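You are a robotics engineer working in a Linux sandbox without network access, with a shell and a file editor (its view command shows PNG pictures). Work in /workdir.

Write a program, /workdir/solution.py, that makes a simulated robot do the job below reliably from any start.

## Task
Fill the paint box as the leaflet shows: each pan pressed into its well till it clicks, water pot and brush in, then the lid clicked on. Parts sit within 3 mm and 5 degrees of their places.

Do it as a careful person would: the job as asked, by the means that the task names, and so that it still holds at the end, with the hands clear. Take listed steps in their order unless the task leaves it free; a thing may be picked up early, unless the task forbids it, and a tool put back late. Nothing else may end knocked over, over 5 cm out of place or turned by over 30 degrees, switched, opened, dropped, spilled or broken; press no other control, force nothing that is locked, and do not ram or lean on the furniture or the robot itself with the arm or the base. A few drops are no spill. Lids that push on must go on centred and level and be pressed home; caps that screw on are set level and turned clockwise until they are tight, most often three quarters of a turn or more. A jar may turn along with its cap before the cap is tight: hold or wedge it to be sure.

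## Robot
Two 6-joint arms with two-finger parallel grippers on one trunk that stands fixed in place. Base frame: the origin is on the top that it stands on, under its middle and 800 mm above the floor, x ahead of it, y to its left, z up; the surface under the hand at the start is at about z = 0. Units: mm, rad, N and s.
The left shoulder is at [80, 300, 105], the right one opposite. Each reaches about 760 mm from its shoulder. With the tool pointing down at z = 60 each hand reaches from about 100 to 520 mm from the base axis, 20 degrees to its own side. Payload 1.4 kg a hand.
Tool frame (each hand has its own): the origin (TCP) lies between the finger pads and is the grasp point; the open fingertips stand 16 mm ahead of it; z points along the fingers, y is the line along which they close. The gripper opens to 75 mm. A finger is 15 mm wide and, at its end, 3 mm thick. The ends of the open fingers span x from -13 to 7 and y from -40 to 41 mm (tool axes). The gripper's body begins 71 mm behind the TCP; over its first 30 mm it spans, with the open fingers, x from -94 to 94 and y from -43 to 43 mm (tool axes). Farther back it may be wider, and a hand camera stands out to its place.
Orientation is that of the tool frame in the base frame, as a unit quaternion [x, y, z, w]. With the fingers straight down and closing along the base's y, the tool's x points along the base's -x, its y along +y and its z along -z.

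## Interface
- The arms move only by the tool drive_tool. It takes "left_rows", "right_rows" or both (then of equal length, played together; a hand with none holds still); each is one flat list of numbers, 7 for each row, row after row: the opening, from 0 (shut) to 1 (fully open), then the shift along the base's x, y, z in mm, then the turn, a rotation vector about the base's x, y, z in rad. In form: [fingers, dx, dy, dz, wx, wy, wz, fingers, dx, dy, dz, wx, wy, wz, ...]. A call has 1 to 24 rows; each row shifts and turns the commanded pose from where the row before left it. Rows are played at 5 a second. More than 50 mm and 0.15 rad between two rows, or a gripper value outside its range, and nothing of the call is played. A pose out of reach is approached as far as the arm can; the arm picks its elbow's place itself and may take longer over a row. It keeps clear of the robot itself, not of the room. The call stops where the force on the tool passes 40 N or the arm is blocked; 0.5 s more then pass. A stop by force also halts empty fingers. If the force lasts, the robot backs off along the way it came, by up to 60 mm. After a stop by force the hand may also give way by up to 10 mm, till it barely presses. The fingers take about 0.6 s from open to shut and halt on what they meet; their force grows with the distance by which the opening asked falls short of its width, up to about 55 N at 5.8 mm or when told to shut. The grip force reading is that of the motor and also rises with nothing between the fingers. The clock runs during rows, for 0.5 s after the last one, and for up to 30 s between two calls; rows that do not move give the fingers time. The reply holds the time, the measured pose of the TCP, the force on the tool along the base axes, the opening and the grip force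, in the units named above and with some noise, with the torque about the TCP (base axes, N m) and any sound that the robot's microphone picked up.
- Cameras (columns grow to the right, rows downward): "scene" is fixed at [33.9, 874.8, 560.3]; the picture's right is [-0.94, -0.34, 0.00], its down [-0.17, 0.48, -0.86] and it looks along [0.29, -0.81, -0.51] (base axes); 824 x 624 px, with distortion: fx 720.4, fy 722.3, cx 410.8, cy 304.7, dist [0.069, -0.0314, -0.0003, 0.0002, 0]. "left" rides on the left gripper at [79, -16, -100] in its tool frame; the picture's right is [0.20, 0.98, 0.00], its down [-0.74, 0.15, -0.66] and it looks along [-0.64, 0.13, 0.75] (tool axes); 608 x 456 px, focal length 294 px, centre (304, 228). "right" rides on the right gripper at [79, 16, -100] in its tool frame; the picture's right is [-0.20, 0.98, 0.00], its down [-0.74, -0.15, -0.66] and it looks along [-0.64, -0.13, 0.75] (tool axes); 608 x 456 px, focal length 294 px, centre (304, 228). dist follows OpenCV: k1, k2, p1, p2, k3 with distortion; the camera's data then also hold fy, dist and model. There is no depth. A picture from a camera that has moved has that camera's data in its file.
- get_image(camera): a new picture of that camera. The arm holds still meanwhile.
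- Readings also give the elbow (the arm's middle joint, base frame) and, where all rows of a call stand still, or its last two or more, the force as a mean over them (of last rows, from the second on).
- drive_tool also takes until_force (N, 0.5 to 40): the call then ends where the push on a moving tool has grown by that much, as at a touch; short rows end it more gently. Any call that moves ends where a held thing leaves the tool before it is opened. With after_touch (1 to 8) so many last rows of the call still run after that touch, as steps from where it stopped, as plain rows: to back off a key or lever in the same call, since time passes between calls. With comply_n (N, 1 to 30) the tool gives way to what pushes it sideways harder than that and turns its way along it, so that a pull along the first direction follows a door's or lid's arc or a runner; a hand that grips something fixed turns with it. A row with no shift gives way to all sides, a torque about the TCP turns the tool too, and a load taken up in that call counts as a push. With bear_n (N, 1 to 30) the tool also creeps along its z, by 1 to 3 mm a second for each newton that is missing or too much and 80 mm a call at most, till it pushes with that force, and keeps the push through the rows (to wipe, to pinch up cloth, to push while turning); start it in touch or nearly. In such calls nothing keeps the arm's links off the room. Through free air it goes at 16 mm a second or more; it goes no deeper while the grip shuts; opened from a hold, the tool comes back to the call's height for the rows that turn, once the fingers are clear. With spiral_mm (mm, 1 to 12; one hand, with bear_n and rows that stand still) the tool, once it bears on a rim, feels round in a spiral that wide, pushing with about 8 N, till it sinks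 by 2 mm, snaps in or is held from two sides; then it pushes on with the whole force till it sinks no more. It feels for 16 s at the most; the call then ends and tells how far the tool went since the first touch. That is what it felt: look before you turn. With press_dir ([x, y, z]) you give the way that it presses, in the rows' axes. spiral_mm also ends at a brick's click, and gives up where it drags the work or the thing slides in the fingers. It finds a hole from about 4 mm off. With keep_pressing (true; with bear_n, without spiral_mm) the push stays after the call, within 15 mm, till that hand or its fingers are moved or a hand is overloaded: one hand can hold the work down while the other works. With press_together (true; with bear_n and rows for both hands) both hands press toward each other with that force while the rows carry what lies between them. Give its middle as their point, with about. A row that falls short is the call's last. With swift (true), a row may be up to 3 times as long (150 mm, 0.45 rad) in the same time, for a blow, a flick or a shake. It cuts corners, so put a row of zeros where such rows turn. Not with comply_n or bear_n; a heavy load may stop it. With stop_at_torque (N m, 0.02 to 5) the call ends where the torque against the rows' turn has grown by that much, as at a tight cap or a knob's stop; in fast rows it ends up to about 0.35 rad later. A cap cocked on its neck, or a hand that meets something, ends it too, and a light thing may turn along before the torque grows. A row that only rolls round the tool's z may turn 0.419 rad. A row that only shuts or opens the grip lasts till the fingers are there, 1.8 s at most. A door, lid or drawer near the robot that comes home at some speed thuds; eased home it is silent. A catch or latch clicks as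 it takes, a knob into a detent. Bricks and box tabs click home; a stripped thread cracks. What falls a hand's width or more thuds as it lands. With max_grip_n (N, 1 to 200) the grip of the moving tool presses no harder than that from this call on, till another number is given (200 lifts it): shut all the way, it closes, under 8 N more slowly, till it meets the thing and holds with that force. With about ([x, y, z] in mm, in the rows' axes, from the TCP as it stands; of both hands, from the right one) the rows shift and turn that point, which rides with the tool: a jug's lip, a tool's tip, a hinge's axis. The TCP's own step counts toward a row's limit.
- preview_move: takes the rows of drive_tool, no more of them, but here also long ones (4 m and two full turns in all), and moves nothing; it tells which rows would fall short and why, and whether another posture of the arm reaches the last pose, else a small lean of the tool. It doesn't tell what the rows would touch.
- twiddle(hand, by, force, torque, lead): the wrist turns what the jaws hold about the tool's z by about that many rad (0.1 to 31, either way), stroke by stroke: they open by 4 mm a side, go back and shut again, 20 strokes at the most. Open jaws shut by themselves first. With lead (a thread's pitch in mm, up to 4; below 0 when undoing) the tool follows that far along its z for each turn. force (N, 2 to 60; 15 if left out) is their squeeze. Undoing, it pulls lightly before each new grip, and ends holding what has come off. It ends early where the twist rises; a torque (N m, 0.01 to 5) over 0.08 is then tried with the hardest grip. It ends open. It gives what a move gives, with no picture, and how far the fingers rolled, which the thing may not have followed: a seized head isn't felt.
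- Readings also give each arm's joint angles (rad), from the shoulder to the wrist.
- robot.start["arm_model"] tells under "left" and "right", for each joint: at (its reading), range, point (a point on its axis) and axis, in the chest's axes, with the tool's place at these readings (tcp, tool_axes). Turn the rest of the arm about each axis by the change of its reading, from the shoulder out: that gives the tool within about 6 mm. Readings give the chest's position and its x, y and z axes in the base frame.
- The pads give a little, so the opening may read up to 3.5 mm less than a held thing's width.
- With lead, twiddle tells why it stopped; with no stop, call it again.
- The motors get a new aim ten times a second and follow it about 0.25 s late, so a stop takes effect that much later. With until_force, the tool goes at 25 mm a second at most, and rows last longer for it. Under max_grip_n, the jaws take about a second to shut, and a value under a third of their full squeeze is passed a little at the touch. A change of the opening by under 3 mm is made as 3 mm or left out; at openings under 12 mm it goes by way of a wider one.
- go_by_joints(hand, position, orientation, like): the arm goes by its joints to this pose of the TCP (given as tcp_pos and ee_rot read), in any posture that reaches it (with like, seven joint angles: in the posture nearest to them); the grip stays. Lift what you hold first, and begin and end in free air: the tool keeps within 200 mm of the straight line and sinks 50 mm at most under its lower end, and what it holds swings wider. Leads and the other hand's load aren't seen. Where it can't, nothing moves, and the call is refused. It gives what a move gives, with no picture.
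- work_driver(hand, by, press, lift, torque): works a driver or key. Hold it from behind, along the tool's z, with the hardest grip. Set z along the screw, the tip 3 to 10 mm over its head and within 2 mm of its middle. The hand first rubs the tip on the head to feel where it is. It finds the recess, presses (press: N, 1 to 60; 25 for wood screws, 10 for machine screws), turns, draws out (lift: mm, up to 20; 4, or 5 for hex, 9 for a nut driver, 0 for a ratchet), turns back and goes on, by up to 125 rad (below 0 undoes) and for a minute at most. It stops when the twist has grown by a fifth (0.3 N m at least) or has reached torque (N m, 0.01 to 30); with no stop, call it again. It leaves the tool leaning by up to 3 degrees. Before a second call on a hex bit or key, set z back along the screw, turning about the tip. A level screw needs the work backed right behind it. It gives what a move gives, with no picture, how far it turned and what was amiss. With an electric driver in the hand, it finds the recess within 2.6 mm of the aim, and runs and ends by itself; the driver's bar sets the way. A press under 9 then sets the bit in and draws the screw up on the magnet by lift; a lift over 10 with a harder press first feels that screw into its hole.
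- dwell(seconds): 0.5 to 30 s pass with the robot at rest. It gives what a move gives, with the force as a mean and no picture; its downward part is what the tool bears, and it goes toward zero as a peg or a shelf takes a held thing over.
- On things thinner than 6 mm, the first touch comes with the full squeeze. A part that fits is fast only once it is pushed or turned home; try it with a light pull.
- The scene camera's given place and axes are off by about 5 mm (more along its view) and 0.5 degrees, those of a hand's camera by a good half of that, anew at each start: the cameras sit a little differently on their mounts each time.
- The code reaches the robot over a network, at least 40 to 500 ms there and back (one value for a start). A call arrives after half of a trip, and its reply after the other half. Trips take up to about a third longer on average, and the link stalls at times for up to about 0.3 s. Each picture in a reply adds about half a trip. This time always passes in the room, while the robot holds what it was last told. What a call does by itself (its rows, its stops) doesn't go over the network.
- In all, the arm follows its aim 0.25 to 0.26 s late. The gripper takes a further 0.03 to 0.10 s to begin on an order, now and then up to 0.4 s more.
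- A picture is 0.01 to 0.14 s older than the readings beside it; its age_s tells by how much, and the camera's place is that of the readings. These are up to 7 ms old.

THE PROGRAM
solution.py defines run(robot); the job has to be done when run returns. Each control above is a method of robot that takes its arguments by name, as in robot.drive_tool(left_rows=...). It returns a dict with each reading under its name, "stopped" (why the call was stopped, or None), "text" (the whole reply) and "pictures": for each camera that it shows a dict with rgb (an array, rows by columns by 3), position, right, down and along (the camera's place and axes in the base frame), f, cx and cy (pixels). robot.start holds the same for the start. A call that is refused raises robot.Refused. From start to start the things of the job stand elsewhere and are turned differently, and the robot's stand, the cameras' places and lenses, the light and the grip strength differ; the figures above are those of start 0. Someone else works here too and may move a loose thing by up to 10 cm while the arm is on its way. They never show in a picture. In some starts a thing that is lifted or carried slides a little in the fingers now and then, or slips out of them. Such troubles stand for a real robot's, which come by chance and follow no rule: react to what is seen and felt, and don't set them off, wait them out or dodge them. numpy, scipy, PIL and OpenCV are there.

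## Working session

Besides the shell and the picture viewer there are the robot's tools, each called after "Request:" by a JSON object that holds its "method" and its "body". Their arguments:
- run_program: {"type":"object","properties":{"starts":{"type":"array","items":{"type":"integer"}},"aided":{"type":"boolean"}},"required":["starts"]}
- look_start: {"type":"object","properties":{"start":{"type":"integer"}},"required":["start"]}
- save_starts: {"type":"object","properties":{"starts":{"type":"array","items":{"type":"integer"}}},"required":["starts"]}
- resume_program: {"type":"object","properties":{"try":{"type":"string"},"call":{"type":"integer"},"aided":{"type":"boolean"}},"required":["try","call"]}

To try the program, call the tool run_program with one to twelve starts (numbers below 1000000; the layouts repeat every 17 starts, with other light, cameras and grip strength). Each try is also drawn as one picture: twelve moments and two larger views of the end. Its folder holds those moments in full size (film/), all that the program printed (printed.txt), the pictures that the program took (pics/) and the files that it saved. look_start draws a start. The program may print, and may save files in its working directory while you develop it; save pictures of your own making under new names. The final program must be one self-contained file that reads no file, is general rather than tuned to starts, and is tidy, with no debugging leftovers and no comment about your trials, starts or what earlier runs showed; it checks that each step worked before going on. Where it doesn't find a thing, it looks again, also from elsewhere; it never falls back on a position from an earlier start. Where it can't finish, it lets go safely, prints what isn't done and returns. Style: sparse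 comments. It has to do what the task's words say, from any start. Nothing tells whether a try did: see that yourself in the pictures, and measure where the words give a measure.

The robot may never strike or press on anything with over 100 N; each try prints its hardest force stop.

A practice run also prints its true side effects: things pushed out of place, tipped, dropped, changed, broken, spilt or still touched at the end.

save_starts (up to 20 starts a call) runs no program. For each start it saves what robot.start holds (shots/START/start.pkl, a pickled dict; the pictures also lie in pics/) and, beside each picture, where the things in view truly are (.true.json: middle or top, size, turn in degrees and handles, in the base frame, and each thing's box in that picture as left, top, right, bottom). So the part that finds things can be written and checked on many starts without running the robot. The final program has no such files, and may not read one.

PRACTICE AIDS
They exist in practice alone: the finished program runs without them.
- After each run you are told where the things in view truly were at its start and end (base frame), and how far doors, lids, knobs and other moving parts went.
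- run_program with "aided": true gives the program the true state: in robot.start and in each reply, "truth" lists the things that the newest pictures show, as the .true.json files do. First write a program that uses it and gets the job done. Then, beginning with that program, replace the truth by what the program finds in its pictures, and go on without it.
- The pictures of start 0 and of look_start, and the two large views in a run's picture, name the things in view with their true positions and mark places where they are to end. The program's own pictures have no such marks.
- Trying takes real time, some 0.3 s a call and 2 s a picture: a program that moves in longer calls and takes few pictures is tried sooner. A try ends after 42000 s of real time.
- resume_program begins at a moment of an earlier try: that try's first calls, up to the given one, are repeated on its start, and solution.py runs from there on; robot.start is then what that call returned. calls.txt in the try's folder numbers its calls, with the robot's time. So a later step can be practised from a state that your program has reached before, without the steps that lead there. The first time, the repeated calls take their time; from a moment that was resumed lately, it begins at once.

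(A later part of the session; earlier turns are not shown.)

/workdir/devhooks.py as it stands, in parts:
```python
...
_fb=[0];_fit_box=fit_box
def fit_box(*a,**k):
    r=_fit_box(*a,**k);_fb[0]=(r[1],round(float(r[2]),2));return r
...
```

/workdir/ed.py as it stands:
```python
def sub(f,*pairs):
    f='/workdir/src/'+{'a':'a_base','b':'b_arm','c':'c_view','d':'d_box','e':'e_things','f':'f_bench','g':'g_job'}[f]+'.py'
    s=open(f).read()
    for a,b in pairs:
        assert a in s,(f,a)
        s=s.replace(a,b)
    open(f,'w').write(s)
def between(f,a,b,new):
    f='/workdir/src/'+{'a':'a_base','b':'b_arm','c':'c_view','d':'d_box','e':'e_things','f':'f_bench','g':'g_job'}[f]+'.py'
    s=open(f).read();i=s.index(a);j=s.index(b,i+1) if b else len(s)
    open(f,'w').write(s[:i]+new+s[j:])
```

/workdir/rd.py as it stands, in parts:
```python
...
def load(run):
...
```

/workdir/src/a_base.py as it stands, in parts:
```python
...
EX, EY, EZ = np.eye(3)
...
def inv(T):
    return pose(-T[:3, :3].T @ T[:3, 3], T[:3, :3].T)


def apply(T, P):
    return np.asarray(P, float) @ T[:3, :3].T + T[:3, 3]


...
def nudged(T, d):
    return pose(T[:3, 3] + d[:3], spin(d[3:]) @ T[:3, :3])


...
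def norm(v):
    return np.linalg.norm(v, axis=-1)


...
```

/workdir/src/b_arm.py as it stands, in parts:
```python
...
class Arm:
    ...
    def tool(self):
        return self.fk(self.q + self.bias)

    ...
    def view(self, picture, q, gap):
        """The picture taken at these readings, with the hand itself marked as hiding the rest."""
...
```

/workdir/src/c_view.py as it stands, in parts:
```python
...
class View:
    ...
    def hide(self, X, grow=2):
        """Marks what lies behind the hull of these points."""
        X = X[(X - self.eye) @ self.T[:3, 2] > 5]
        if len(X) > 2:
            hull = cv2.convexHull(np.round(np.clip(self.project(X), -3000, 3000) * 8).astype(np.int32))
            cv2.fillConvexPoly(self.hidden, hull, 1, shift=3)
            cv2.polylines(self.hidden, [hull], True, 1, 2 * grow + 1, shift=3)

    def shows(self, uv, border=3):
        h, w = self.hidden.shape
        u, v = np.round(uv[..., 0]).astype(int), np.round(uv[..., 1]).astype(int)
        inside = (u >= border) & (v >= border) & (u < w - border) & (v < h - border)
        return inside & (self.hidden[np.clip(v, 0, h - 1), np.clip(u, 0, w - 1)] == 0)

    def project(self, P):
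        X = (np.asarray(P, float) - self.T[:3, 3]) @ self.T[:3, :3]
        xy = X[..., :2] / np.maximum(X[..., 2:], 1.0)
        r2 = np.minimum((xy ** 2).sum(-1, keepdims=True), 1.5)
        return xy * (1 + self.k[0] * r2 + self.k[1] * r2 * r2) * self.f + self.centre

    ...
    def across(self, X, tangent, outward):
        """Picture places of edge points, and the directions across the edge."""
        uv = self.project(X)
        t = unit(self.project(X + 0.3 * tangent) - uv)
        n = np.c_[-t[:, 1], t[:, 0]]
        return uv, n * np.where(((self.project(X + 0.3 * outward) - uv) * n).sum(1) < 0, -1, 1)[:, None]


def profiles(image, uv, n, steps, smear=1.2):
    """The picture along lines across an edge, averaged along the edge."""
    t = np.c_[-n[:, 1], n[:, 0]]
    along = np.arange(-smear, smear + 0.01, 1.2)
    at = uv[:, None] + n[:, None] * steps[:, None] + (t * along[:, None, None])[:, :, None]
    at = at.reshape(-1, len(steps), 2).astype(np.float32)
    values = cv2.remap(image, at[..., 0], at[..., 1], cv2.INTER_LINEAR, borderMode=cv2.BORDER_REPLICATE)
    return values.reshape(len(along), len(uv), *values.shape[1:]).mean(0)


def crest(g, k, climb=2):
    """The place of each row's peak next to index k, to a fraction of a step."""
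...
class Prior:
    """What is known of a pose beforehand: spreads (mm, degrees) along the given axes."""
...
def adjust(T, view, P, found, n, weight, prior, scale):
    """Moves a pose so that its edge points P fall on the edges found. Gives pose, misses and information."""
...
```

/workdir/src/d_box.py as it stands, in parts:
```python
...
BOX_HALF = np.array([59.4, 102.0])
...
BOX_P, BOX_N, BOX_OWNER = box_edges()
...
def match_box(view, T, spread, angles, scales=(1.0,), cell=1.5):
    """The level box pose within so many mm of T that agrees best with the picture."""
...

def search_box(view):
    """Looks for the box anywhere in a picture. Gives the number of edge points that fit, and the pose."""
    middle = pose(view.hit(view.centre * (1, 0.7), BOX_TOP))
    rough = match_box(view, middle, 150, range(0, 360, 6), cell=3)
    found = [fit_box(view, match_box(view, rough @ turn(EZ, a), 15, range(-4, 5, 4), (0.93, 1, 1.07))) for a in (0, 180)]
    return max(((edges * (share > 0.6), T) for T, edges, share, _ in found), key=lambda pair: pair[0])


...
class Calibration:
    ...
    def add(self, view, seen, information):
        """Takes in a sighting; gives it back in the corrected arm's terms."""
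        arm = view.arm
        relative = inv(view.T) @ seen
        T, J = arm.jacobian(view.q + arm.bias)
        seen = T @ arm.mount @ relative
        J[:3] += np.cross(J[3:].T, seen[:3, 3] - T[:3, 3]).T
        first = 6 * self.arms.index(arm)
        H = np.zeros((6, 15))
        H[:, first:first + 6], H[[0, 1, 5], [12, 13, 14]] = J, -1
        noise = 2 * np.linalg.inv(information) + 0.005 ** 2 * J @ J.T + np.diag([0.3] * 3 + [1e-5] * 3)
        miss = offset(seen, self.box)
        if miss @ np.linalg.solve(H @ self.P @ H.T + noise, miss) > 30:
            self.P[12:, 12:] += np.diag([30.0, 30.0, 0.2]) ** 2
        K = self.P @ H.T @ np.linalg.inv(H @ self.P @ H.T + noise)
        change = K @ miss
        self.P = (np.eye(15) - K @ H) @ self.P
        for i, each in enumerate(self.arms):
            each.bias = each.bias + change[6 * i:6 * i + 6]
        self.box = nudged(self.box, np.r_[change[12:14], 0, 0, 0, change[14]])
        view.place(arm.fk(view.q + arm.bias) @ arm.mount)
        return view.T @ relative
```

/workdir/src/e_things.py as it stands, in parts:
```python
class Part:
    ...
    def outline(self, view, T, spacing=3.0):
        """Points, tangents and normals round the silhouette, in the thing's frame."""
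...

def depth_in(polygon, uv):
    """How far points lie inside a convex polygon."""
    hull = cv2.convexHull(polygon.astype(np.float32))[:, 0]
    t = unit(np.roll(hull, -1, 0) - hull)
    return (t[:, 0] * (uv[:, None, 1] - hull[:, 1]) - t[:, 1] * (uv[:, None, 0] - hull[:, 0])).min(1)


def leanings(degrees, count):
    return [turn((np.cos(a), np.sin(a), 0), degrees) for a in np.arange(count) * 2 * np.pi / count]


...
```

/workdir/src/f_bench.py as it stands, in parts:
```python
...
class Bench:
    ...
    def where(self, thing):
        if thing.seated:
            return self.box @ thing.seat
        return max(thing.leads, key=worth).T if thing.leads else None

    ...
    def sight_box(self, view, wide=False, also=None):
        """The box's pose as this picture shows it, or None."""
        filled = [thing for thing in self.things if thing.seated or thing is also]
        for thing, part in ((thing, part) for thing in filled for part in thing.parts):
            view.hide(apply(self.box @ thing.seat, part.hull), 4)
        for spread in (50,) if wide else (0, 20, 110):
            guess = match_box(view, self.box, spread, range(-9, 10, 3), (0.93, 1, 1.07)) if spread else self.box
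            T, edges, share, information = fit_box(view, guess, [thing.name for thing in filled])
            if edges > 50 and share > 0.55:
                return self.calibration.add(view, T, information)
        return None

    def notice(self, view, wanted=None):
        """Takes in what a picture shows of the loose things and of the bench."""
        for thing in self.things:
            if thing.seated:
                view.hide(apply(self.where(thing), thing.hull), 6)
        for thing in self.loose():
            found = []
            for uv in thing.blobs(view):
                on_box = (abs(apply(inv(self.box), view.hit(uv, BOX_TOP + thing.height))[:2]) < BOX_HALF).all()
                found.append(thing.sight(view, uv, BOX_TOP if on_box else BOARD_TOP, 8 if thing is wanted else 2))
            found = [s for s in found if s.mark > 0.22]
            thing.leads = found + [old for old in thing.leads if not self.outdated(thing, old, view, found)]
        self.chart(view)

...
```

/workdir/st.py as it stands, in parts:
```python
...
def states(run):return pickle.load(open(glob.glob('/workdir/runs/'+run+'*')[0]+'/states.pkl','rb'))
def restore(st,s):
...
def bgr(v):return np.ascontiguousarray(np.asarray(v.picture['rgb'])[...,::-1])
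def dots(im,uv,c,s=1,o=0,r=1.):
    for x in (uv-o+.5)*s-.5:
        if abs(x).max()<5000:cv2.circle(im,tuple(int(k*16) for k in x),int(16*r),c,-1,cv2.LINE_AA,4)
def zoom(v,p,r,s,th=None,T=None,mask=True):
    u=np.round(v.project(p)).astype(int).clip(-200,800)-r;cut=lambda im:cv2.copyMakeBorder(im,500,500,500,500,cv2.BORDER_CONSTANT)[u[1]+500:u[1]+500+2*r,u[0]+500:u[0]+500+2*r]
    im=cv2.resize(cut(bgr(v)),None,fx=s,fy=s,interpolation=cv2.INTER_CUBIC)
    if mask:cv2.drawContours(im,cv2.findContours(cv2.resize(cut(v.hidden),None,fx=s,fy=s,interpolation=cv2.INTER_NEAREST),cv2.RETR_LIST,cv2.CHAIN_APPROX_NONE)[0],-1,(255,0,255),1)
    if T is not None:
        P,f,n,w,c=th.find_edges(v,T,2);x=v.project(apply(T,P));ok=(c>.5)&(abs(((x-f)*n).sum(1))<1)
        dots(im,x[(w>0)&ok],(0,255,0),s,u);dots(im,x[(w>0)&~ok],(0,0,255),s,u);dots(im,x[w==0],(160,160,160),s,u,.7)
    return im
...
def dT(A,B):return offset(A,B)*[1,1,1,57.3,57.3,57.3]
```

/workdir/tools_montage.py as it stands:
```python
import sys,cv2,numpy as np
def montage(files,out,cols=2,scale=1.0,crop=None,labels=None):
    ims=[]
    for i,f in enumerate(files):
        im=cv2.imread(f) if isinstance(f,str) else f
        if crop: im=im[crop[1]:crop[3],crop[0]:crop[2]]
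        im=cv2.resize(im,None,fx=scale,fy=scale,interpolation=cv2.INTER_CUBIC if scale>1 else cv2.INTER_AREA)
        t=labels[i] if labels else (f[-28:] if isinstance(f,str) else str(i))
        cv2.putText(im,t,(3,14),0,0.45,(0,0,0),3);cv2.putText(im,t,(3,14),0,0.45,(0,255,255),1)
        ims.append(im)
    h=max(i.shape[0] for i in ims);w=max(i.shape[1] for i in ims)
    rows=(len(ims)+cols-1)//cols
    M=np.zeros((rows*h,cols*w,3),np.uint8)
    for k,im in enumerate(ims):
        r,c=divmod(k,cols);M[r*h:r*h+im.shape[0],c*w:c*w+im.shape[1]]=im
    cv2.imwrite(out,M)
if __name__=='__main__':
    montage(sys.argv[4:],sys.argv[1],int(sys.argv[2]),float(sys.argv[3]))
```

View /workdir/tmp/m.png

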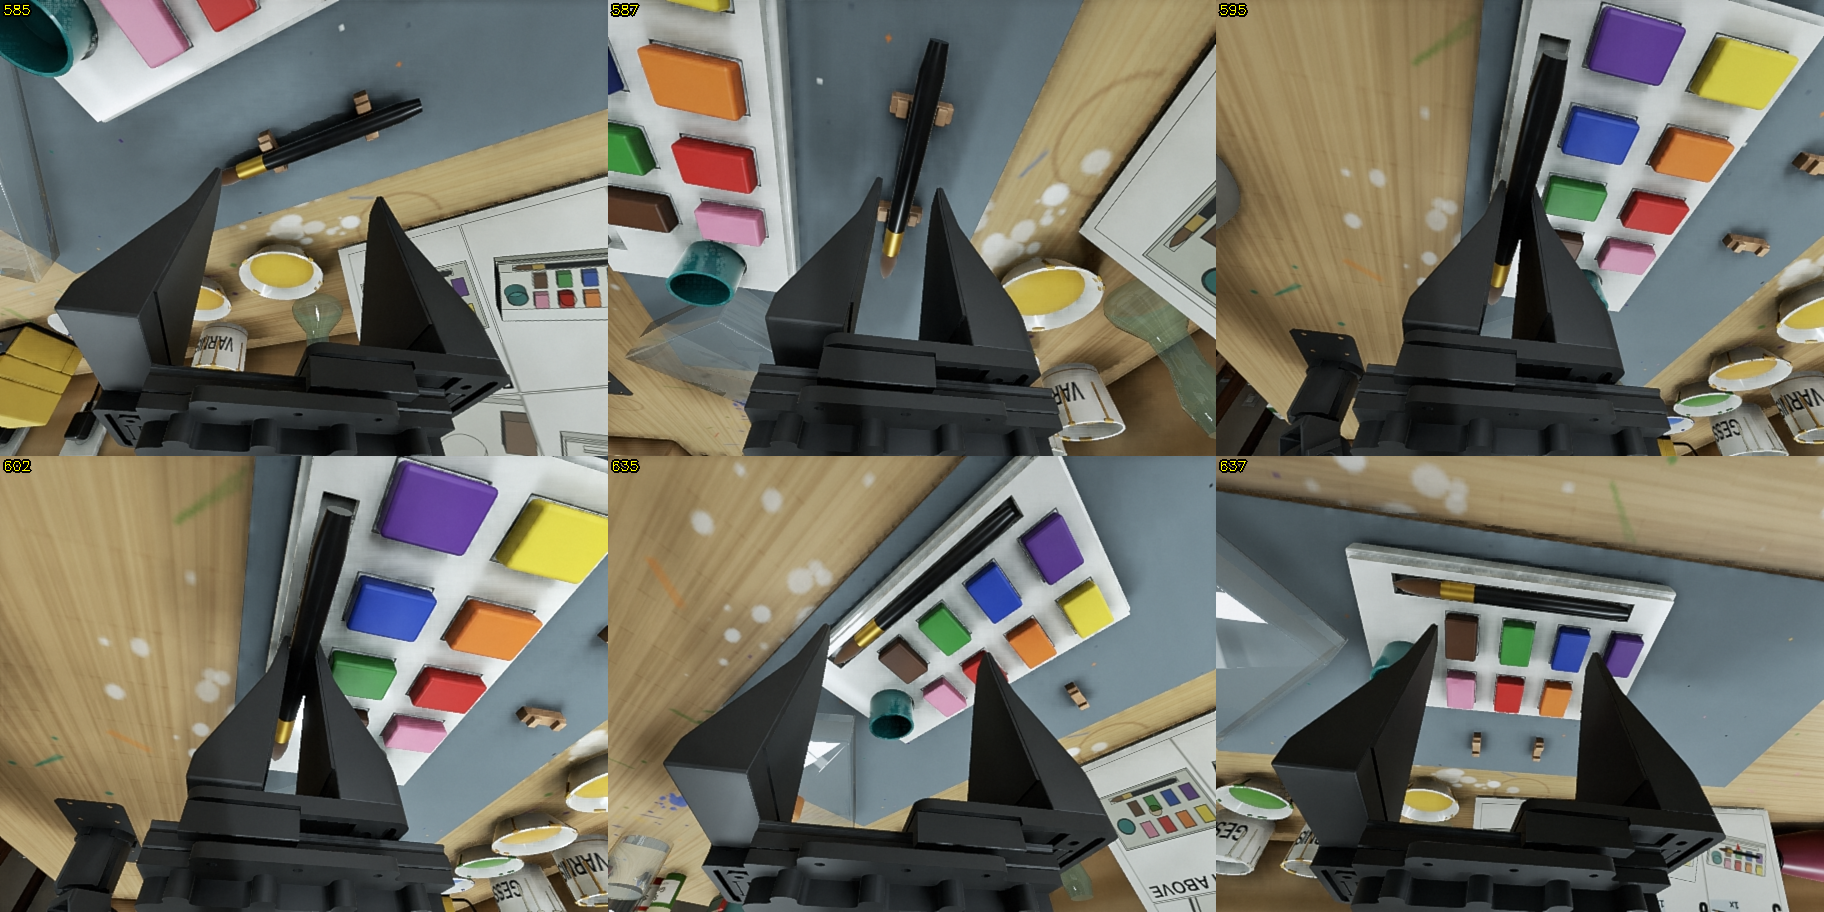

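View /workdir/tmp/m2.png

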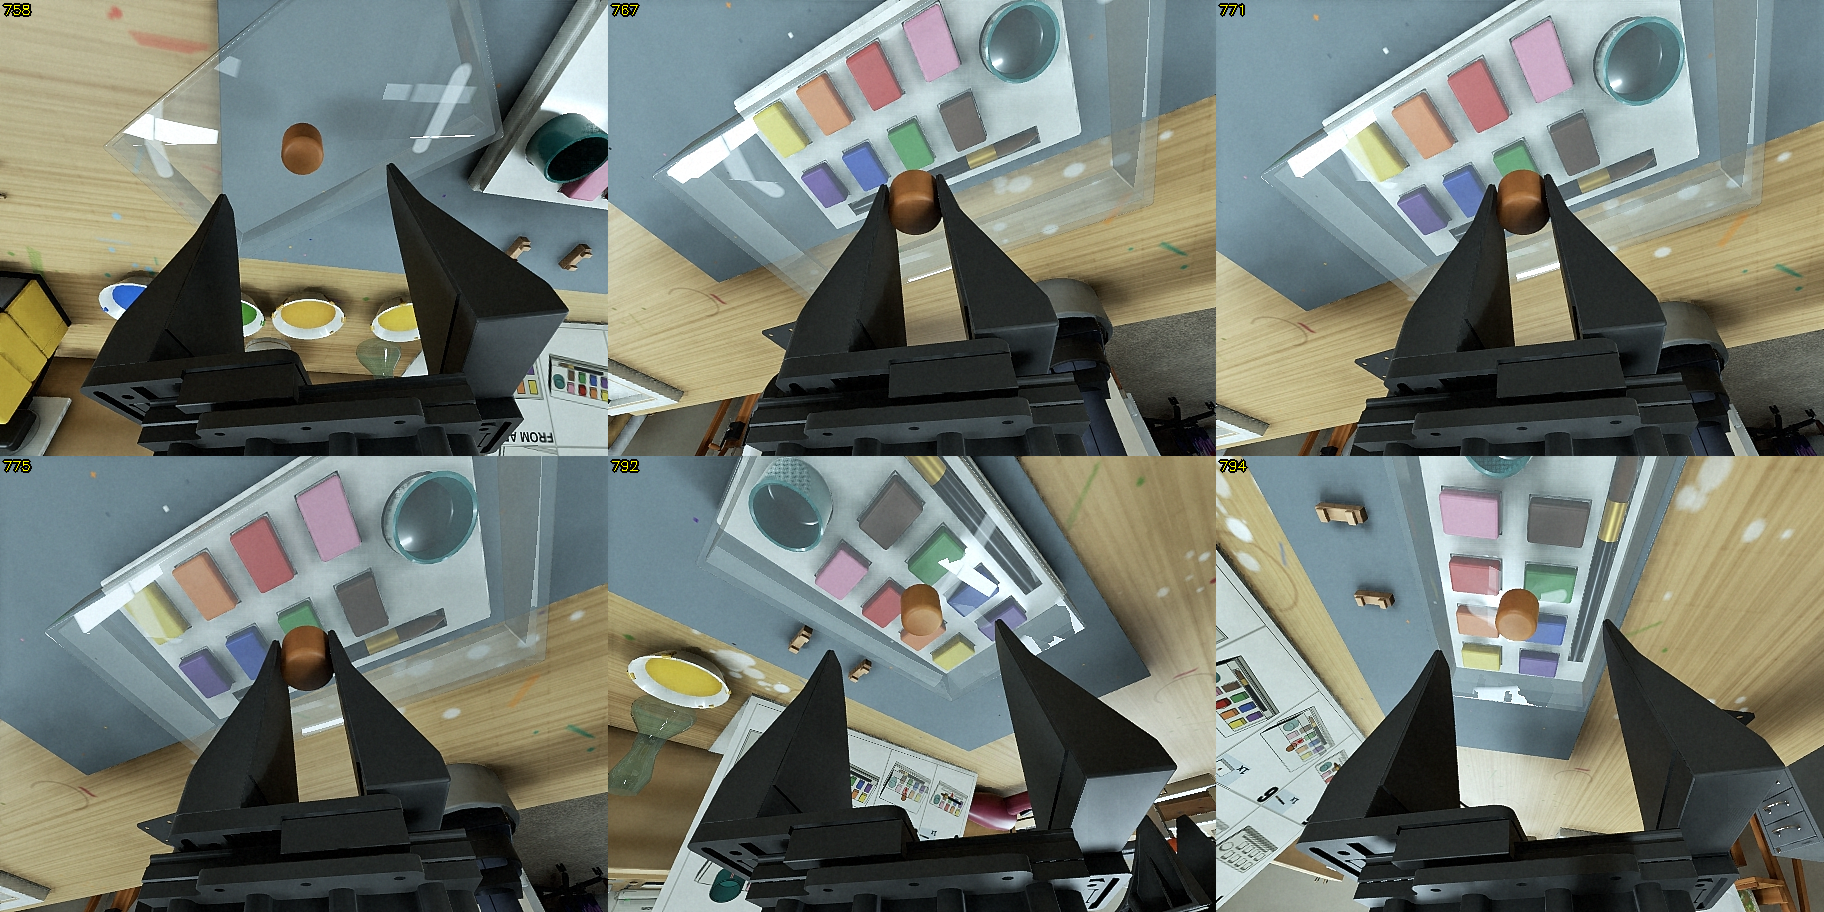

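```bash
cd /workdir && cp -r src tmp/src_run13 && python - <<'E'
from ed import *
between('d','def fit_box','def search_box','''def box_features(view, T, filled):
    """The edges that the picture should have against the box's white top: points, tangents and ways onto the white."""
    eye = apply(inv(T), view.eye)
    shown = ~np.isin(BOX_OWNER, [thing.name for thing in filled])
    shown &= (BOX_OWNER != "rim") | (((eye - BOX_P) * BOX_N).sum(1) > 0.6 * eye[2])  # else the flange shows beyond it
    rows = [(BOX_P[shown], np.cross(BOX_N[shown], EZ), BOX_N[shown])]
    for thing in filled:
        if thing.name.endswith("pan"):
            P, t, m = thing.parts[0].outline(view, T @ thing.seat, 7)
            rows.append((apply(thing.seat, P[P[:, 2] > 6]), *(v[P[:, 2] > 6] @ thing.seat[:3, :3].T for v in (t, m))))
    P, t, m = (np.concatenate(column) for column in zip(*rows))
    uv, free = view.project(apply(T, P)), np.ones(len(P), bool)
    for thing in filled:
        own = (P[:, 2] > 0) & (norm(P - thing.seat[:3, 3]) < 22)
        for part in thing.parts:
            free &= own | (depth_in(view.project(apply(T @ thing.seat, part.hull)), uv) < -3)
    free &= view.shows(uv, 4)
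    return P[free], t[free], m[free]


def fit_box(view, T, filled=(), reaches=(7, 5, 3, 2, 2)):
    """Fits the box's edges. Gives the pose, the number and share of edge points that fit, and the information."""
    grey = view.rgb.min(2)
    prior = Prior(T, 15, 4)
    for reach in reaches:
        P, t, m = box_features(view, T, filled)
        if len(P) < 30:
            return T, 0, 0.0, None
        uv, n = view.across(apply(T, P), t @ T[:3, :3].T, m @ T[:3, :3].T)
        steps = np.arange(-reach - 2, reach + 2.01, 0.5)
        p = profiles(grey, uv, n, steps)
        white = np.percentile(p.max(1), 60)
        slope = p[:, 3:-1] - p[:, 1:-3]
        score = ((np.minimum(slope, 0.12 * white) + 0.1 * slope) * (p[:, 4:] > 0.7 * white)
                 * np.exp(-0.6 * (steps[2:-2] / reach) ** 2))
        found = uv + n * (steps[2] + 0.5 * crest(slope, score.argmax(1)))[:, None]
        ok = score.max(1) > 0.02 * white
        T, r, H = adjust(T, view, P, found, n, ok * np.where(P[:, 2] > 0, 1.0, 2.0), prior, max(0.25 * reach, 0.7))
    good = int((ok & (abs(r) < np.where(P[:, 2] > 0, 1.4, 0.9))).sum())
    return T, good, good / len(P), H


''')
sub('d',('''        """Takes in a sighting; gives it back in the corrected arm's terms."""''','''        """Takes in a sighting; gives the best estimate of the box's pose in the terms of this arm, as it stands."""'''),
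('''        noise = 2 * np.linalg.inv(information) + 0.005 ** 2 * J @ J.T + np.diag([0.3] * 3 + [1e-5] * 3)
''','''        blur = 6 * np.linalg.inv(information)
        noise = blur + 0.005 ** 2 * J @ J.T + np.diag([0.3] * 3 + [1e-5] * 3)
'''),
('''        K = self.P @ H.T @ np.linalg.inv(H @ self.P @ H.T + noise)
''','''        trust = np.linalg.inv(H @ self.P @ H.T + noise)
        relative = inv(T @ arm.mount) @ nudged(seen, blur @ trust @ miss)
        K = self.P @ H.T @ trust
'''))
s=open('src/e_things.py').read();i=s.index('def depth_in');j=s.index('def leanings');f=s[i:j]
sub('e',(f,''));sub('c',('def profiles',f+'def profiles'))
between('f','        filled = [thing for','    def notice','''        filled = [thing for thing in self.things if thing.seated or thing is also]
        for spread in (50,) if wide else (0, 20, 110):
            guess = match_box(view, self.box, spread, range(-9, 10, 3), (0.93, 1, 1.07)) if spread else self.box
            T, edges, share, information = fit_box(view, guess, filled)
            if edges > 45 and share > 0.6:
                return self.calibration.add(view, T, information)
        return None

''')
E
cat > t26.py <<'E'
from st import *
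st,S=states('013');o=[];lab=[]
for n in sorted(S):
    s=S[n]
    if not('view_load' in s['who'] or 'finish' in s['who']):continue
    j,b,a,v=restore(st,s);also=None
    if a.load:
        for part in a.load.parts:v.hide(apply(a.tool@a.hold,part.hull),4)
    else:also=[t for t in b.things if not t.seated][0]
    filled=[t for t in b.things if t.seated or t is also];box=b.box
    T,e,sh,H=fit_box(v,box,filled);R=b.sight_box(v,also=also)
    print(n,a.side[0],a.load and a.load.name,e,round(sh,2),dT(box,T),None if R is None else dT(box,R),np.sqrt(np.diag(6*np.linalg.inv(H)))*[1,1,1,57,57,57])
    if n in(239,383,458,602,635,775):
        im=cv2.resize(bgr(v),None,fx=1.5,fy=1.5);P,t,m=box_features(v,T,filled);dots(im,v.project(apply(T,P)),(0,0,255),1.5);o.append(im[:480,150:780]);lab.append(str(n))
montage(o,'tmp/m.png',3,labels=lab)
E
python t26.py
```

```text
56 l yellow pan 190 0.9 [-0.4  0.3  0.3  0.2 -0.3 -0.3] [-0.1  0.1  0.2  0.1 -0.1 -0.3] [0.2 0.3 0.4 0.4 0.5 0.2]
58 l yellow pan 187 0.91 [ 1.5  0.1  0.4 -0.1 -0.4  0.1] [ 1.3  0.   0.3 -0.1 -0.2  0. ] [0.2 0.3 0.4 0.4 0.5 0.2]
60 l yellow pan 189 0.93 [ 1.   0.1 -0.1 -0.1 -0.4  0.1] [ 1.   0.   0.  -0.1 -0.2  0. ] [0.2 0.3 0.3 0.4 0.4 0.1]
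73 l None 336 0.94 [ 0.   0.9 -1.4  0.1  0.3  0.2] [-0.   0.9 -1.2  0.1  0.2  0.2] [0.1 0.2 0.3 0.2 0.3 0.1]
85 l orange pan 290 0.96 [-1.1 -1.9 -0.6 -0.1 -0.1 -0.3] [-1.2 -1.6 -0.5 -0.1 -0.  -0.3] [0.2 0.1 0.2 0.2 0.3 0.1]
108 r orange pan 263 0.99 [-2.6  1.7  0.9  0.1  0.  -0.1] [-1.6  1.2  0.7  0.1  0.  -0.1] [0.1 0.2 0.3 0.2 0.3 0.1]
112 r orange pan 264 0.91 [ 0.5  0.5 -0.   0.2  0.3 -0.4] [ 0.8  0.2  0.   0.1  0.1 -0.3] [0.1 0.2 0.2 0.1 0.2 0.1]
116 r orange pan 261 0.92 [-1.4  1.3  0.6  0.   0.   0.1] [-1.1  1.1  0.5  0.   0.   0.1] [0.1 0.2 0.2 0.1 0.2 0.1]
131 r None 261 0.93 [ 1.1 -1.5  1.1  0.1  0.2 -0.1] [ 0.9 -1.2  0.9  0.1  0.1 -0.1] [0.1 0.1 0.3 0.2 0.3 0.1]
142 l red pan 264 0.88 [-0.7 -0.8 -0.1  0.   0.1  0. ] [-0.4 -0.7 -0.1  0.   0.   0. ] [0.2 0.3 0.4 0.2 0.3 0.1]
145 l red pan 265 0.88 [ 0.   0.  -0.1 -0.2 -0.1  0.1] [-0.2  0.1 -0.  -0.1 -0.   0.1] [0.2 0.3 0.3 0.2 0.3 0.1]
148 l red pan 284 0.88 [-1.3 -1.3 -0.4  0.  -0.1 -0.1] [-1.2 -1.  -0.3  0.   0.  -0.1] [0.1 0.2 0.3 0.2 0.2 0.1]
163 l None 233 0.9 [-0.5 -0.4  0.  -0.1 -0.   0.4] [-0.5 -0.4  0.1 -0.1  0.   0.4] [0.1 0.1 0.3 0.2 0.4 0.1]
178 l pink pan 284 0.98 [-2.5 -1.9 -0.4 -0.4  0.2 -0.2] [-2.6 -1.8 -0.4 -0.2  0.2 -0.2] [0.1 0.1 0.3 0.2 0.4 0.1]
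181 l pink pan 275 0.98 [-1.1  0.3 -0.  -0.3  0.2  0.1] [-1.2  0.3 -0.  -0.2  0.2  0.1] [0.1 0.1 0.3 0.2 0.4 0.1]
200 r pink pan 212 0.98 [ 0.3  1.2 -0.9 -0.2  0.9 -0.2] [ 0.6  0.7 -1.  -0.   0.4 -0.1] [0.2 0.1 0.3 0.2 0.3 0.1]
202 r pink pan 217 0.97 [ 0.3  0.6 -0.9 -0.1  0.7 -0.2] [ 0.4  0.5 -0.9 -0.   0.4 -0.1] [0.1 0.1 0.3 0.2 0.3 0.1]
206 r pink pan 165 0.85 [-2.3  1.7  0.2  0.1  0.6  0.1] [-2.   1.5  0.1  0.1  0.3  0.1] [0.1 0.1 0.2 0.2 0.3 0.1]
221 r None 309 0.97 [-2.1 -0.2  0.2 -0.2  0.4  0.3] [-2.  -0.   0.1 -0.1  0.2  0.3] [0.1 0.2 0.3 0.2 0.3 0.1]
233 l purple pan 111 0.89 [-0.2 -0.4  0.5 -0.   0.1 -0.5] [-0.1 -0.4  0.4 -0.  -0.  -0.4] [0.3 0.6 0.6 0.5 1.  0.3]
236 l purple pan 112 0.88 [ 1.  -0.1  0.8 -0.1  0.3  0.3] [ 0.9 -0.2  0.6 -0.2 -0.1  0.2] [0.3 0.6 0.6 0.4 0.9 0.3]
239 l purple pan 84 0.74 [ 1.1 -0.7  0.7 -0.2  0.2  0.1] [ 1.  -0.7  0.5 -0.2 -0.1  0.1] [0.4 0.8 0.8 0.6 1.  0.3]
254 l None 177 0.84 [-0.2  1.  -0.8  0.3  0.2  0.3] [-0.1  0.8 -0.9  0.2  0.1  0.3] [0.4 0.6 0.7 0.4 0.6 0.2]
264 l blue pan 272 0.96 [-1.8 -2.9 -0.1 -0.1 -0.1 -0.1] [-1.3 -3.1  0.1 -0.1 -0.  -0.1] [0.2 0.2 0.4 0.2 0.2 0.1]
267 l blue pan 266 0.96 [-0.2 -0.8  0.  -0.1 -0.2  0. ] [-0.1 -0.9  0.1 -0.1 -0.1  0. ] [0.3 0.2 0.4 0.2 0.2 0.1]
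271 l blue pan 263 0.97 [ 0.3 -0.5  0.1 -0.  -0.1  0.2] [ 0.3 -0.5  0.1 -0.1 -0.1  0.2] [0.2 0.2 0.4 0.2 0.2 0.1]
288 l None 185 0.8 [-0.7 -0.6 -0.5  0.1 -0.  -0.4] [-0.7 -0.6 -0.4  0.1  0.  -0.4] [0.2 0.4 0.6 0.3 0.4 0.2]
290 l None 263 0.94 [ 0.9  0.7 -0.3  0.  -0.1  0.4] [ 0.8  0.7 -0.2  0.  -0.   0.4] [0.2 0.2 0.4 0.2 0.3 0.1]
294 l None 195 0.82 [ 0.2  0.2 -0.  -0.1  0.2 -0. ] [ 0.3  0.2 -0.1 -0.1  0.1  0. ] [0.2 0.4 0.6 0.3 0.4 0.2]
296 l None 260 0.93 [ 0.2 -0.1 -0.1 -0.   0.1  0.2] [ 0.2 -0.1 -0.1 -0.   0.1  0.2] [0.2 0.2 0.4 0.2 0.3 0.1]
306 r blue pan 235 0.85 [ 0.6  2.2  2.6  0.3 -0.7 -0.2] [ 0.2  1.3  2.1  0.4 -0.3 -0.2] [0.1 0.1 0.3 0.3 0.4 0.1]
309 r blue pan 223 0.9 [ 2.1  0.9  2.3  0.2 -0.7 -0.3] [ 1.9  0.6  2.   0.3 -0.3 -0.3] [0.1 0.1 0.3 0.3 0.5 0.1]
311 r blue pan 218 0.88 [ 2.1  0.5  2.   0.2 -0.6 -0.2] [ 2.   0.4  1.8  0.3 -0.3 -0.2] [0.1 0.1 0.3 0.3 0.4 0.1]
327 r None 237 0.94 [ 0.2 -1.4  1.  -0.2  0.5 -0.1] [ 0.2 -1.1  0.7 -0.1  0.2 -0.1] [0.2 0.1 0.4 0.2 0.3 0.2]
340 l green pan 180 0.87 [ 0.2 -1.1  0.5 -0.1  0.3  0. ] [ 0.2 -1.   0.3 -0.2  0.1  0. ] [0.1 0.4 0.4 0.2 0.4 0.2]
343 l green pan 174 0.81 [-0.5 -1.2  1.1  0.   0.2 -0.1] [-0.6 -1.   0.9 -0.1 -0.  -0.1] [0.2 0.3 0.4 0.2 0.4 0.2]
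347 l green pan 174 0.83 [ 0.3 -0.3  1.4 -0.1  0.3  0.1] [ 0.2 -0.4  1.2 -0.2  0.   0.1] [0.2 0.4 0.4 0.2 0.4 0.2]
362 l None 251 0.97 [-0.2  0.3  0.7 -0.3  0.3  0.1] [-0.1  0.2  0.6 -0.2  0.1  0.1] [0.1 0.2 0.3 0.2 0.3 0.1]
375 l brown pan 156 0.88 [-0.9 -0.2  1.5  0.1  0.3 -0.4] [-0.8 -0.4  1.1  0.   0.  -0.4] [0.1 0.4 0.7 0.4 0.6 0.2]
379 l brown pan 155 0.87 [-0.9 -0.3  1.3  0.1  0.2 -0.3] [-0.9 -0.5  1.   0.  -0.  -0.3] [0.1 0.4 0.6 0.4 0.6 0.2]
383 l brown pan 140 0.83 [-0.9 -0.9  1.9  0.1  0.3 -0. ] [-0.8 -1.1  1.5 -0.1 -0.  -0.2] [0.1 0.4 0.5 0.4 0.5 0.2]
398 l None 226 0.92 [0.4 1.3 0.8 0.  0.5 0.3] [ 0.5  1.2  0.4 -0.   0.2  0.3] [0.2 0.3 0.4 0.3 0.3 0.2]
450 l water pot 98 0.85 [-0.1 -1.   2.4  0.  -0.9 -0.4] [-0.1 -1.1  1.5 -0.2 -0.2 -0.3] [0.4 0.4 1.2 1.2 1.2 0.4]
454 l water pot 93 0.85 [ 0.1  0.3  2.7  0.1 -0.9  0.1] [ 0.2  0.   1.8 -0.1 -0.2  0.1] [0.4 0.4 1.1 1.1 1.1 0.4]
458 l water pot 82 0.77 [-0.9 -1.4  3.7  2.2 -1.3 -1.1] [-1.3 -1.3  1.4  0.1 -0.2 -0.4] [0.4 0.6 1.1 1.1 1.1 0.4]
471 l None 128 0.8 [-0.1  0.5 -0.6 -0.8  0.4  0. ] [-0.4  0.1 -0.4 -0.2  0.1  0.4] [0.3 0.5 0.4 0.5 0.4 0.3]
473 l None 201 0.94 [-0.1 -0.3 -0.2 -0.4  0.8 -0.2] [-0.  -0.  -0.8 -0.1  0.3 -0.1] [0.2 0.4 0.6 0.3 0.5 0.1]
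579 r None 163 0.97 [ 0.1 -1.5 -1.  -0.8  0.8 -0.4] [ 0.2 -0.9 -1.4 -0.3  0.2 -0.3] [0.1 0.7 0.6 0.4 0.7 0.1]
581 r None 88 0.88 [-0.3 -0.1  0.4 -0.4 -0.4  0.2] [-0.3  0.1 -0.  -0.2 -0.1  0.2] [0.4 0.8 0.9 0.4 0.6 0.3]
595 l brush 138 0.89 [-0.3 -1.   1.1 -0.3  0.3 -0.5] [-0.1 -1.   0.6 -0.1  0.  -0.4] [0.4 0.3 0.8 0.3 0.5 0.2]
598 l brush 123 0.93 [ 0.7 -0.2  1.7 -0.2  0.2 -0.1] [ 0.9 -0.3  1.3 -0.2 -0.1 -0.1] [0.4 0.3 0.6 0.3 0.4 0.2]
602 l brush 115 0.89 [ 0.2  0.   1.5 -0.   0.3 -0.1] [ 0.3 -0.1  1.1 -0.  -0.  -0.1] [0.3 0.3 0.5 0.3 0.4 0.2]
622 l brush 129 0.77 [-1.4 -0.7  0.8 -0.   0.7 -0.3] [-1.2 -0.7  0.1  0.   0.2 -0.3] [0.4 0.3 0.8 0.4 0.6 0.3]
624 l brush 139 0.83 [-1.4 -0.6  1.7  0.1  0.7 -0.3] [-1.2 -0.7  0.9  0.   0.2 -0.4] [0.4 0.2 0.7 0.4 0.5 0.3]
628 l brush 140 0.92 [-1.   0.   1.9  0.1  1.  -0. ] [-0.7  0.   0.9 -0.   0.2 -0.2] [0.4 0.2 0.7 0.3 0.4 0.3]
635 l None 98 0.96 [ 0.6  0.3  0.2 -0.   0.3  0.3] [ 0.5  0.3  0.1 -0.   0.1  0.3] [0.7 0.3 0.7 0.5 0.5 0.4]
637 l None 71 0.86 [ 0.3 -0.6 -0.5 -0.3  0.1  0.1] [ 0.3 -0.8 -0.5 -0.1  0.   0.1] [1.6 0.7 1.7 0.8 0.7 0.7]
641 l None 95 0.96 [-0.4 -0.7  0.2  0.   0.3 -0.1] [-0.4 -0.7  0.  -0.   0.1 -0.1] [0.7 0.3 0.7 0.5 0.5 0.4]
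643 l None 73 0.88 [-0.3 -0.6 -0.2 -0.3  0.1  0.1] [-0.1 -0.7 -0.4 -0.1  0.1  0.1] [1.5 0.6 1.6 0.8 0.7 0.7]
710 l None 94 0.96 [-0.7 -0.2  0.1  0.2  0.4 -0.1] [-0.6 -0.2 -0.2  0.1  0.1 -0.2] [0.7 0.3 0.7 0.5 0.6 0.4]
712 l None 69 0.84 [ 0.3 -0.9 -0.3 -0.4  0.1 -0. ] [ 0.3 -1.  -0.3 -0.2 -0.   0. ] [1.8 0.9 2.  0.9 0.8 0.7]
718 l None 95 0.96 [-0.  -0.7  0.6  0.   0.3  0.1] [-0.1 -0.7  0.4 -0.1  0.  -0. ] [0.7 0.3 0.7 0.5 0.6 0.4]
720 l None 68 0.85 [ 0.4 -0.8 -0.4 -0.3  0.1 -0.1] [ 0.2 -1.  -0.3 -0.1 -0.   0. ] [2.  0.9 2.2 0.9 0.8 0.7]
755 l None 94 0.96 [-0.9 -0.7  0.3  0.3  0.2 -0.3] [-0.8 -0.7 -0.   0.1  0.  -0.3] [0.7 0.3 0.7 0.5 0.6 0.4]
767 r lid 91 0.88 [ 1.2  0.3  0.9 -0.1 -0.5  0.2] [ 1.   0.5  0.5  0.  -0.2  0.2] [0.7 0.8 2.1 0.8 0.9 0.5]
771 r lid 115 0.82 [-0.1  0.6  0.3  0.3 -0.4  0.1] [ 0.1  0.6  0.4  0.1 -0.1  0.2] [0.6 0.5 1.  0.4 0.6 0.4]
775 r lid 117 0.81 [-0.9 -0.1  0.5  0.3 -0.4 -0. ] [-0.6 -0.1  0.6  0.1 -0.1  0.2] [0.5 0.5 0.9 0.3 0.6 0.4]
792 r None 114 0.9 [ 0.  -1.4 -2.1  0.2  0.4 -0.3] [-0.4 -1.6 -1.5 -0.1  0.3 -0.5] [1.2 1.3 1.9 0.7 0.6 0.5]
794 r None 71 0.87 [ 0.1 -3.7  1.8 -0.4 -0.3  0.3] [ 0.3 -2.9  0.8 -0.2 -0.1  0.2] [0.4 0.9 1.4 0.6 0.9 0.4]
```

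View /workdir/tmp/m.png

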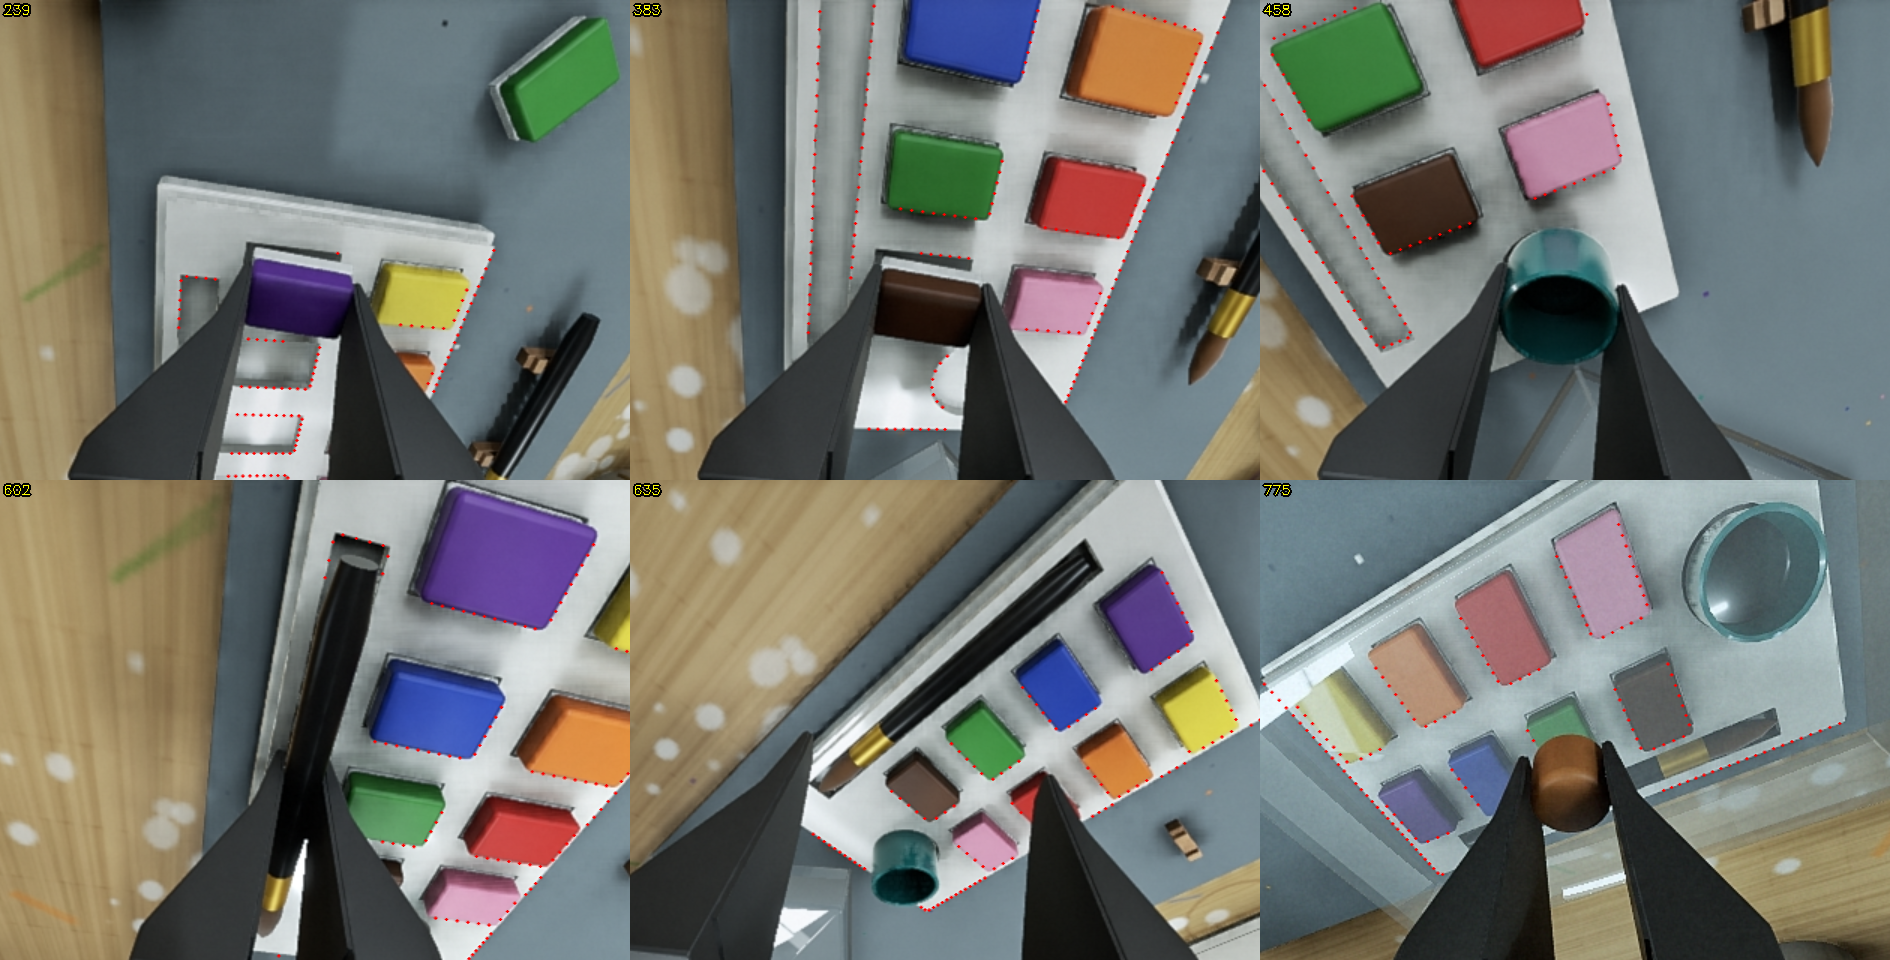

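```bash
cd /workdir && python -c "
from st import *
st,S=states('013');print({n:t for n,t in S[73]['truth'].items() if 'box' in n or 'yellow' in n or 'brush' in n or 'pot' in n})" && cat > t27.py <<'E'
from st import *
st,S=states('013')
A=[];C=[]
def resid(v,T,P,t,m,reach=4):
    uv,n=v.across(apply(T,P),t@T[:3,:3].T,m@T[:3,:3].T);steps=np.arange(-reach-2,reach+2.01,.5);p=profiles(v.rgb.min(2),uv,n,steps);slope=p[:,3:-1]-p[:,1:-3]
    d=steps[2]+.5*crest(slope,slope.argmax(1));sc=lambda e:((v.project(apply(T,P+.1*e))-uv)*n).sum(1)*10
    return d,sc,v.shows(uv,6)&(slope.max(1)>10)
for n in sorted(S):
    s=S[n]
    if n>400 or not set(s['who'])&{'view_load','finish','calibrate'} or s['box'] is None or n<42:continue
    j,b,a,v=restore(st,s);also=None
    if a.load:
        for part in a.load.parts:v.hide(apply(a.tool@a.hold,part.hull),4)
    else:also=[t for t in b.things if not t.seated][0]
    filled=[t for t in b.things if t.seated or t is also]
    T,e,sh,H=fit_box(v,b.box,filled)
    P,t,m=box_features(v,T,filled);k=P[:,2]>0
    if k.any() and (~k).sum()>200:
        d,sc,ok=resid(v,T,P[k],t[k],m[k]);C.append(np.c_[d,sc(m[k]),sc(EZ)][ok])
    rim=BOX_OWNER=='rim';P=BOX_P[rim];N=BOX_N[rim];eye=apply(inv(T),v.eye);u=((eye-P)*N).sum(1)/eye[2]
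    for lo,hi,z,tag in((0.02,.35,-6,0),(-9,-.05,-19,1)):
        k=(u>lo)&(u<hi)
        if k.any():
            Q=P[k]-3*N[k]+z*EZ;d,sc,ok=resid(v,T,Q,np.cross(N[k],EZ),N[k],5);A.append(np.c_[d,sc(-N[k]),sc(EZ),np.full(k.sum(),tag),u[k]][ok])
np.set_printoptions(precision=2)
def rob(X,y):
    w=np.ones(len(y))
    for _ in range(20):
        c=np.linalg.lstsq(X*w[:,None],y*w,rcond=None)[0];r=y-X@c;w=1/np.sqrt(1+(r/.7)**2)
    return c,np.median(abs(r)),len(y),(abs(r)<1).mean()
C=np.vstack(C);print('cake',np.median(C[:,0]),rob(C[:,1:2],C[:,0]),rob(C[:,1:3],C[:,0]))
A=np.vstack(A)
for tag in(0,1):
    B=A[A[:,3]==tag];print(tag,rob(B[:,1:3],B[:,0]))
    for lo in np.arange(-.6,.4,.08):
        k=(B[:,4]>lo)&(B[:,4]<lo+.08)
        if k.sum()>5:print('  ',round(lo,2),k.sum(),np.percentile(B[k,0],(10,50,90)))
E
python t27.py
```

```text
{'little water pot': {'name': 'little water pot', 'centre': [215.0, 228.0, 23.0], 'size': [36.0, 36.0, 27.0], 'yaw': 83.0, 'tilt': 0, 'foot_top_z': [9.0, 36.0]}, 'short mop brush': {'name': 'short mop brush', 'centre': [410.0, 50.0, 23.0], 'size': [12.0, 12.0, 150.0], 'yaw': 54.0, 'tilt': 90, 'foot_top_z': [17.0, 29.0]}, 'yellow paint pan': {'name': 'yellow paint pan', 'centre': [318.0, 130.0, 30.0], 'size': [22.0, 33.0, 16.0], 'yaw': -90.0, 'tilt': 0, 'foot_top_z': [22.0, 38.0]}, 'paint box lid': {'name': 'paint box lid', 'centre': [317.0, -191.0, 37.0], 'size': [210.0, 125.0, 55.0], 'yaw': 131.0, 'tilt': 0, 'foot_top_z': [9.0, 64.0]}, 'paint box leaflet': {'name': 'paint box leaflet', 'centre': [625.0, 247.0, 133.0], 'size': [420.0, 193.0, 265.0], 'yaw': -88.0, 'tilt': 0, 'foot_top_z': [0.0, 265.0]}, 'porcelain paint box': {'name': 'porcelain paint box', 'centre': [285.0, 50.0, 19.0], 'size': [210.0, 125.0, 19.0], 'yaw': -90.0, 'tilt': 0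, 'foot_top_z': [9.0, 28.0]}, 'paint box board': {'name': 'paint box board', 'centre': [335.0, 50.0, 11.0], 'size': [600.0, 260.0, 21.0], 'yaw': -90.0, 'tilt': 0, 'foot_top_z': [0.0, 21.0]}}
cake 0.3494606092572212 (array([0.19]), np.float64(0.33908591026903134), 452, np.float64(0.8871681415929203)) (array([0.19, 0.01]), np.float64(0.3393027504388475), 452, np.float64(0.8871681415929203))
0 (array([ 0.64, -4.16]), np.float64(0.38474804306629207), 688, np.float64(0.8619186046511628))
   0.04 355 [-0.85 -0.44  0.3 ]
   0.12 106 [-0.57 -0.2   1.67]
   0.2 88 [-0.25  1.78  2.35]
   0.28 139 [0.77 1.07 2.13]
1 (array([-0.17,  0.13]), np.float64(0.5095937982024051), 719, np.float64(0.7830319888734353))
   -0.44 131 [0.25 0.35 0.44]
   -0.36 32 [0.89 1.07 1.33]
   -0.28 240 [-0.07  0.64  4.18]
   -0.2 235 [-0.4   0.1   2.72]
   -0.12 81 [-0.28  0.14  1.06]
```

```bash
cd /workdir && cat > t28.py <<'E'
from st import *
st,S=states('013');o=[]
for n,c in ((637,(-59,-102)),(637,(-59,102)),(239,(59,102)),(73,(59,102)),(254,(-59,102)),(131,(59,102))):
    j,b,a,v=restore(st,S[n]);filled=[t for t in b.things if t.seated]
    T,e,sh,H=fit_box(v,b.box,filled);p=apply(T,(*c,-8));r=40;s=7
    im=zoom(v,p,r,s,mask=False);u=np.round(v.project(p)).astype(int)-r
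    sg=np.sign(c)
    for half,z,col in((BOX_HALF,0,(0,0,255)),(BOX_HALF+3,-6,(0,255,0)),(BOX_HALF+3,-19,(255,0,0))):
        P=[(sg[0]*half[0],sg[1]*(half[1]-t),z) for t in range(0,30,3)]+[(sg[0]*(half[0]-t),sg[1]*half[1],z) for t in range(0,30,3)]
        dots(im,v.project(apply(T,P)),col,s,u,1.5)
    o.append(im)
montage(o,'tmp/m.png',3)
E
python t28.py
```

```text
(no output)
```

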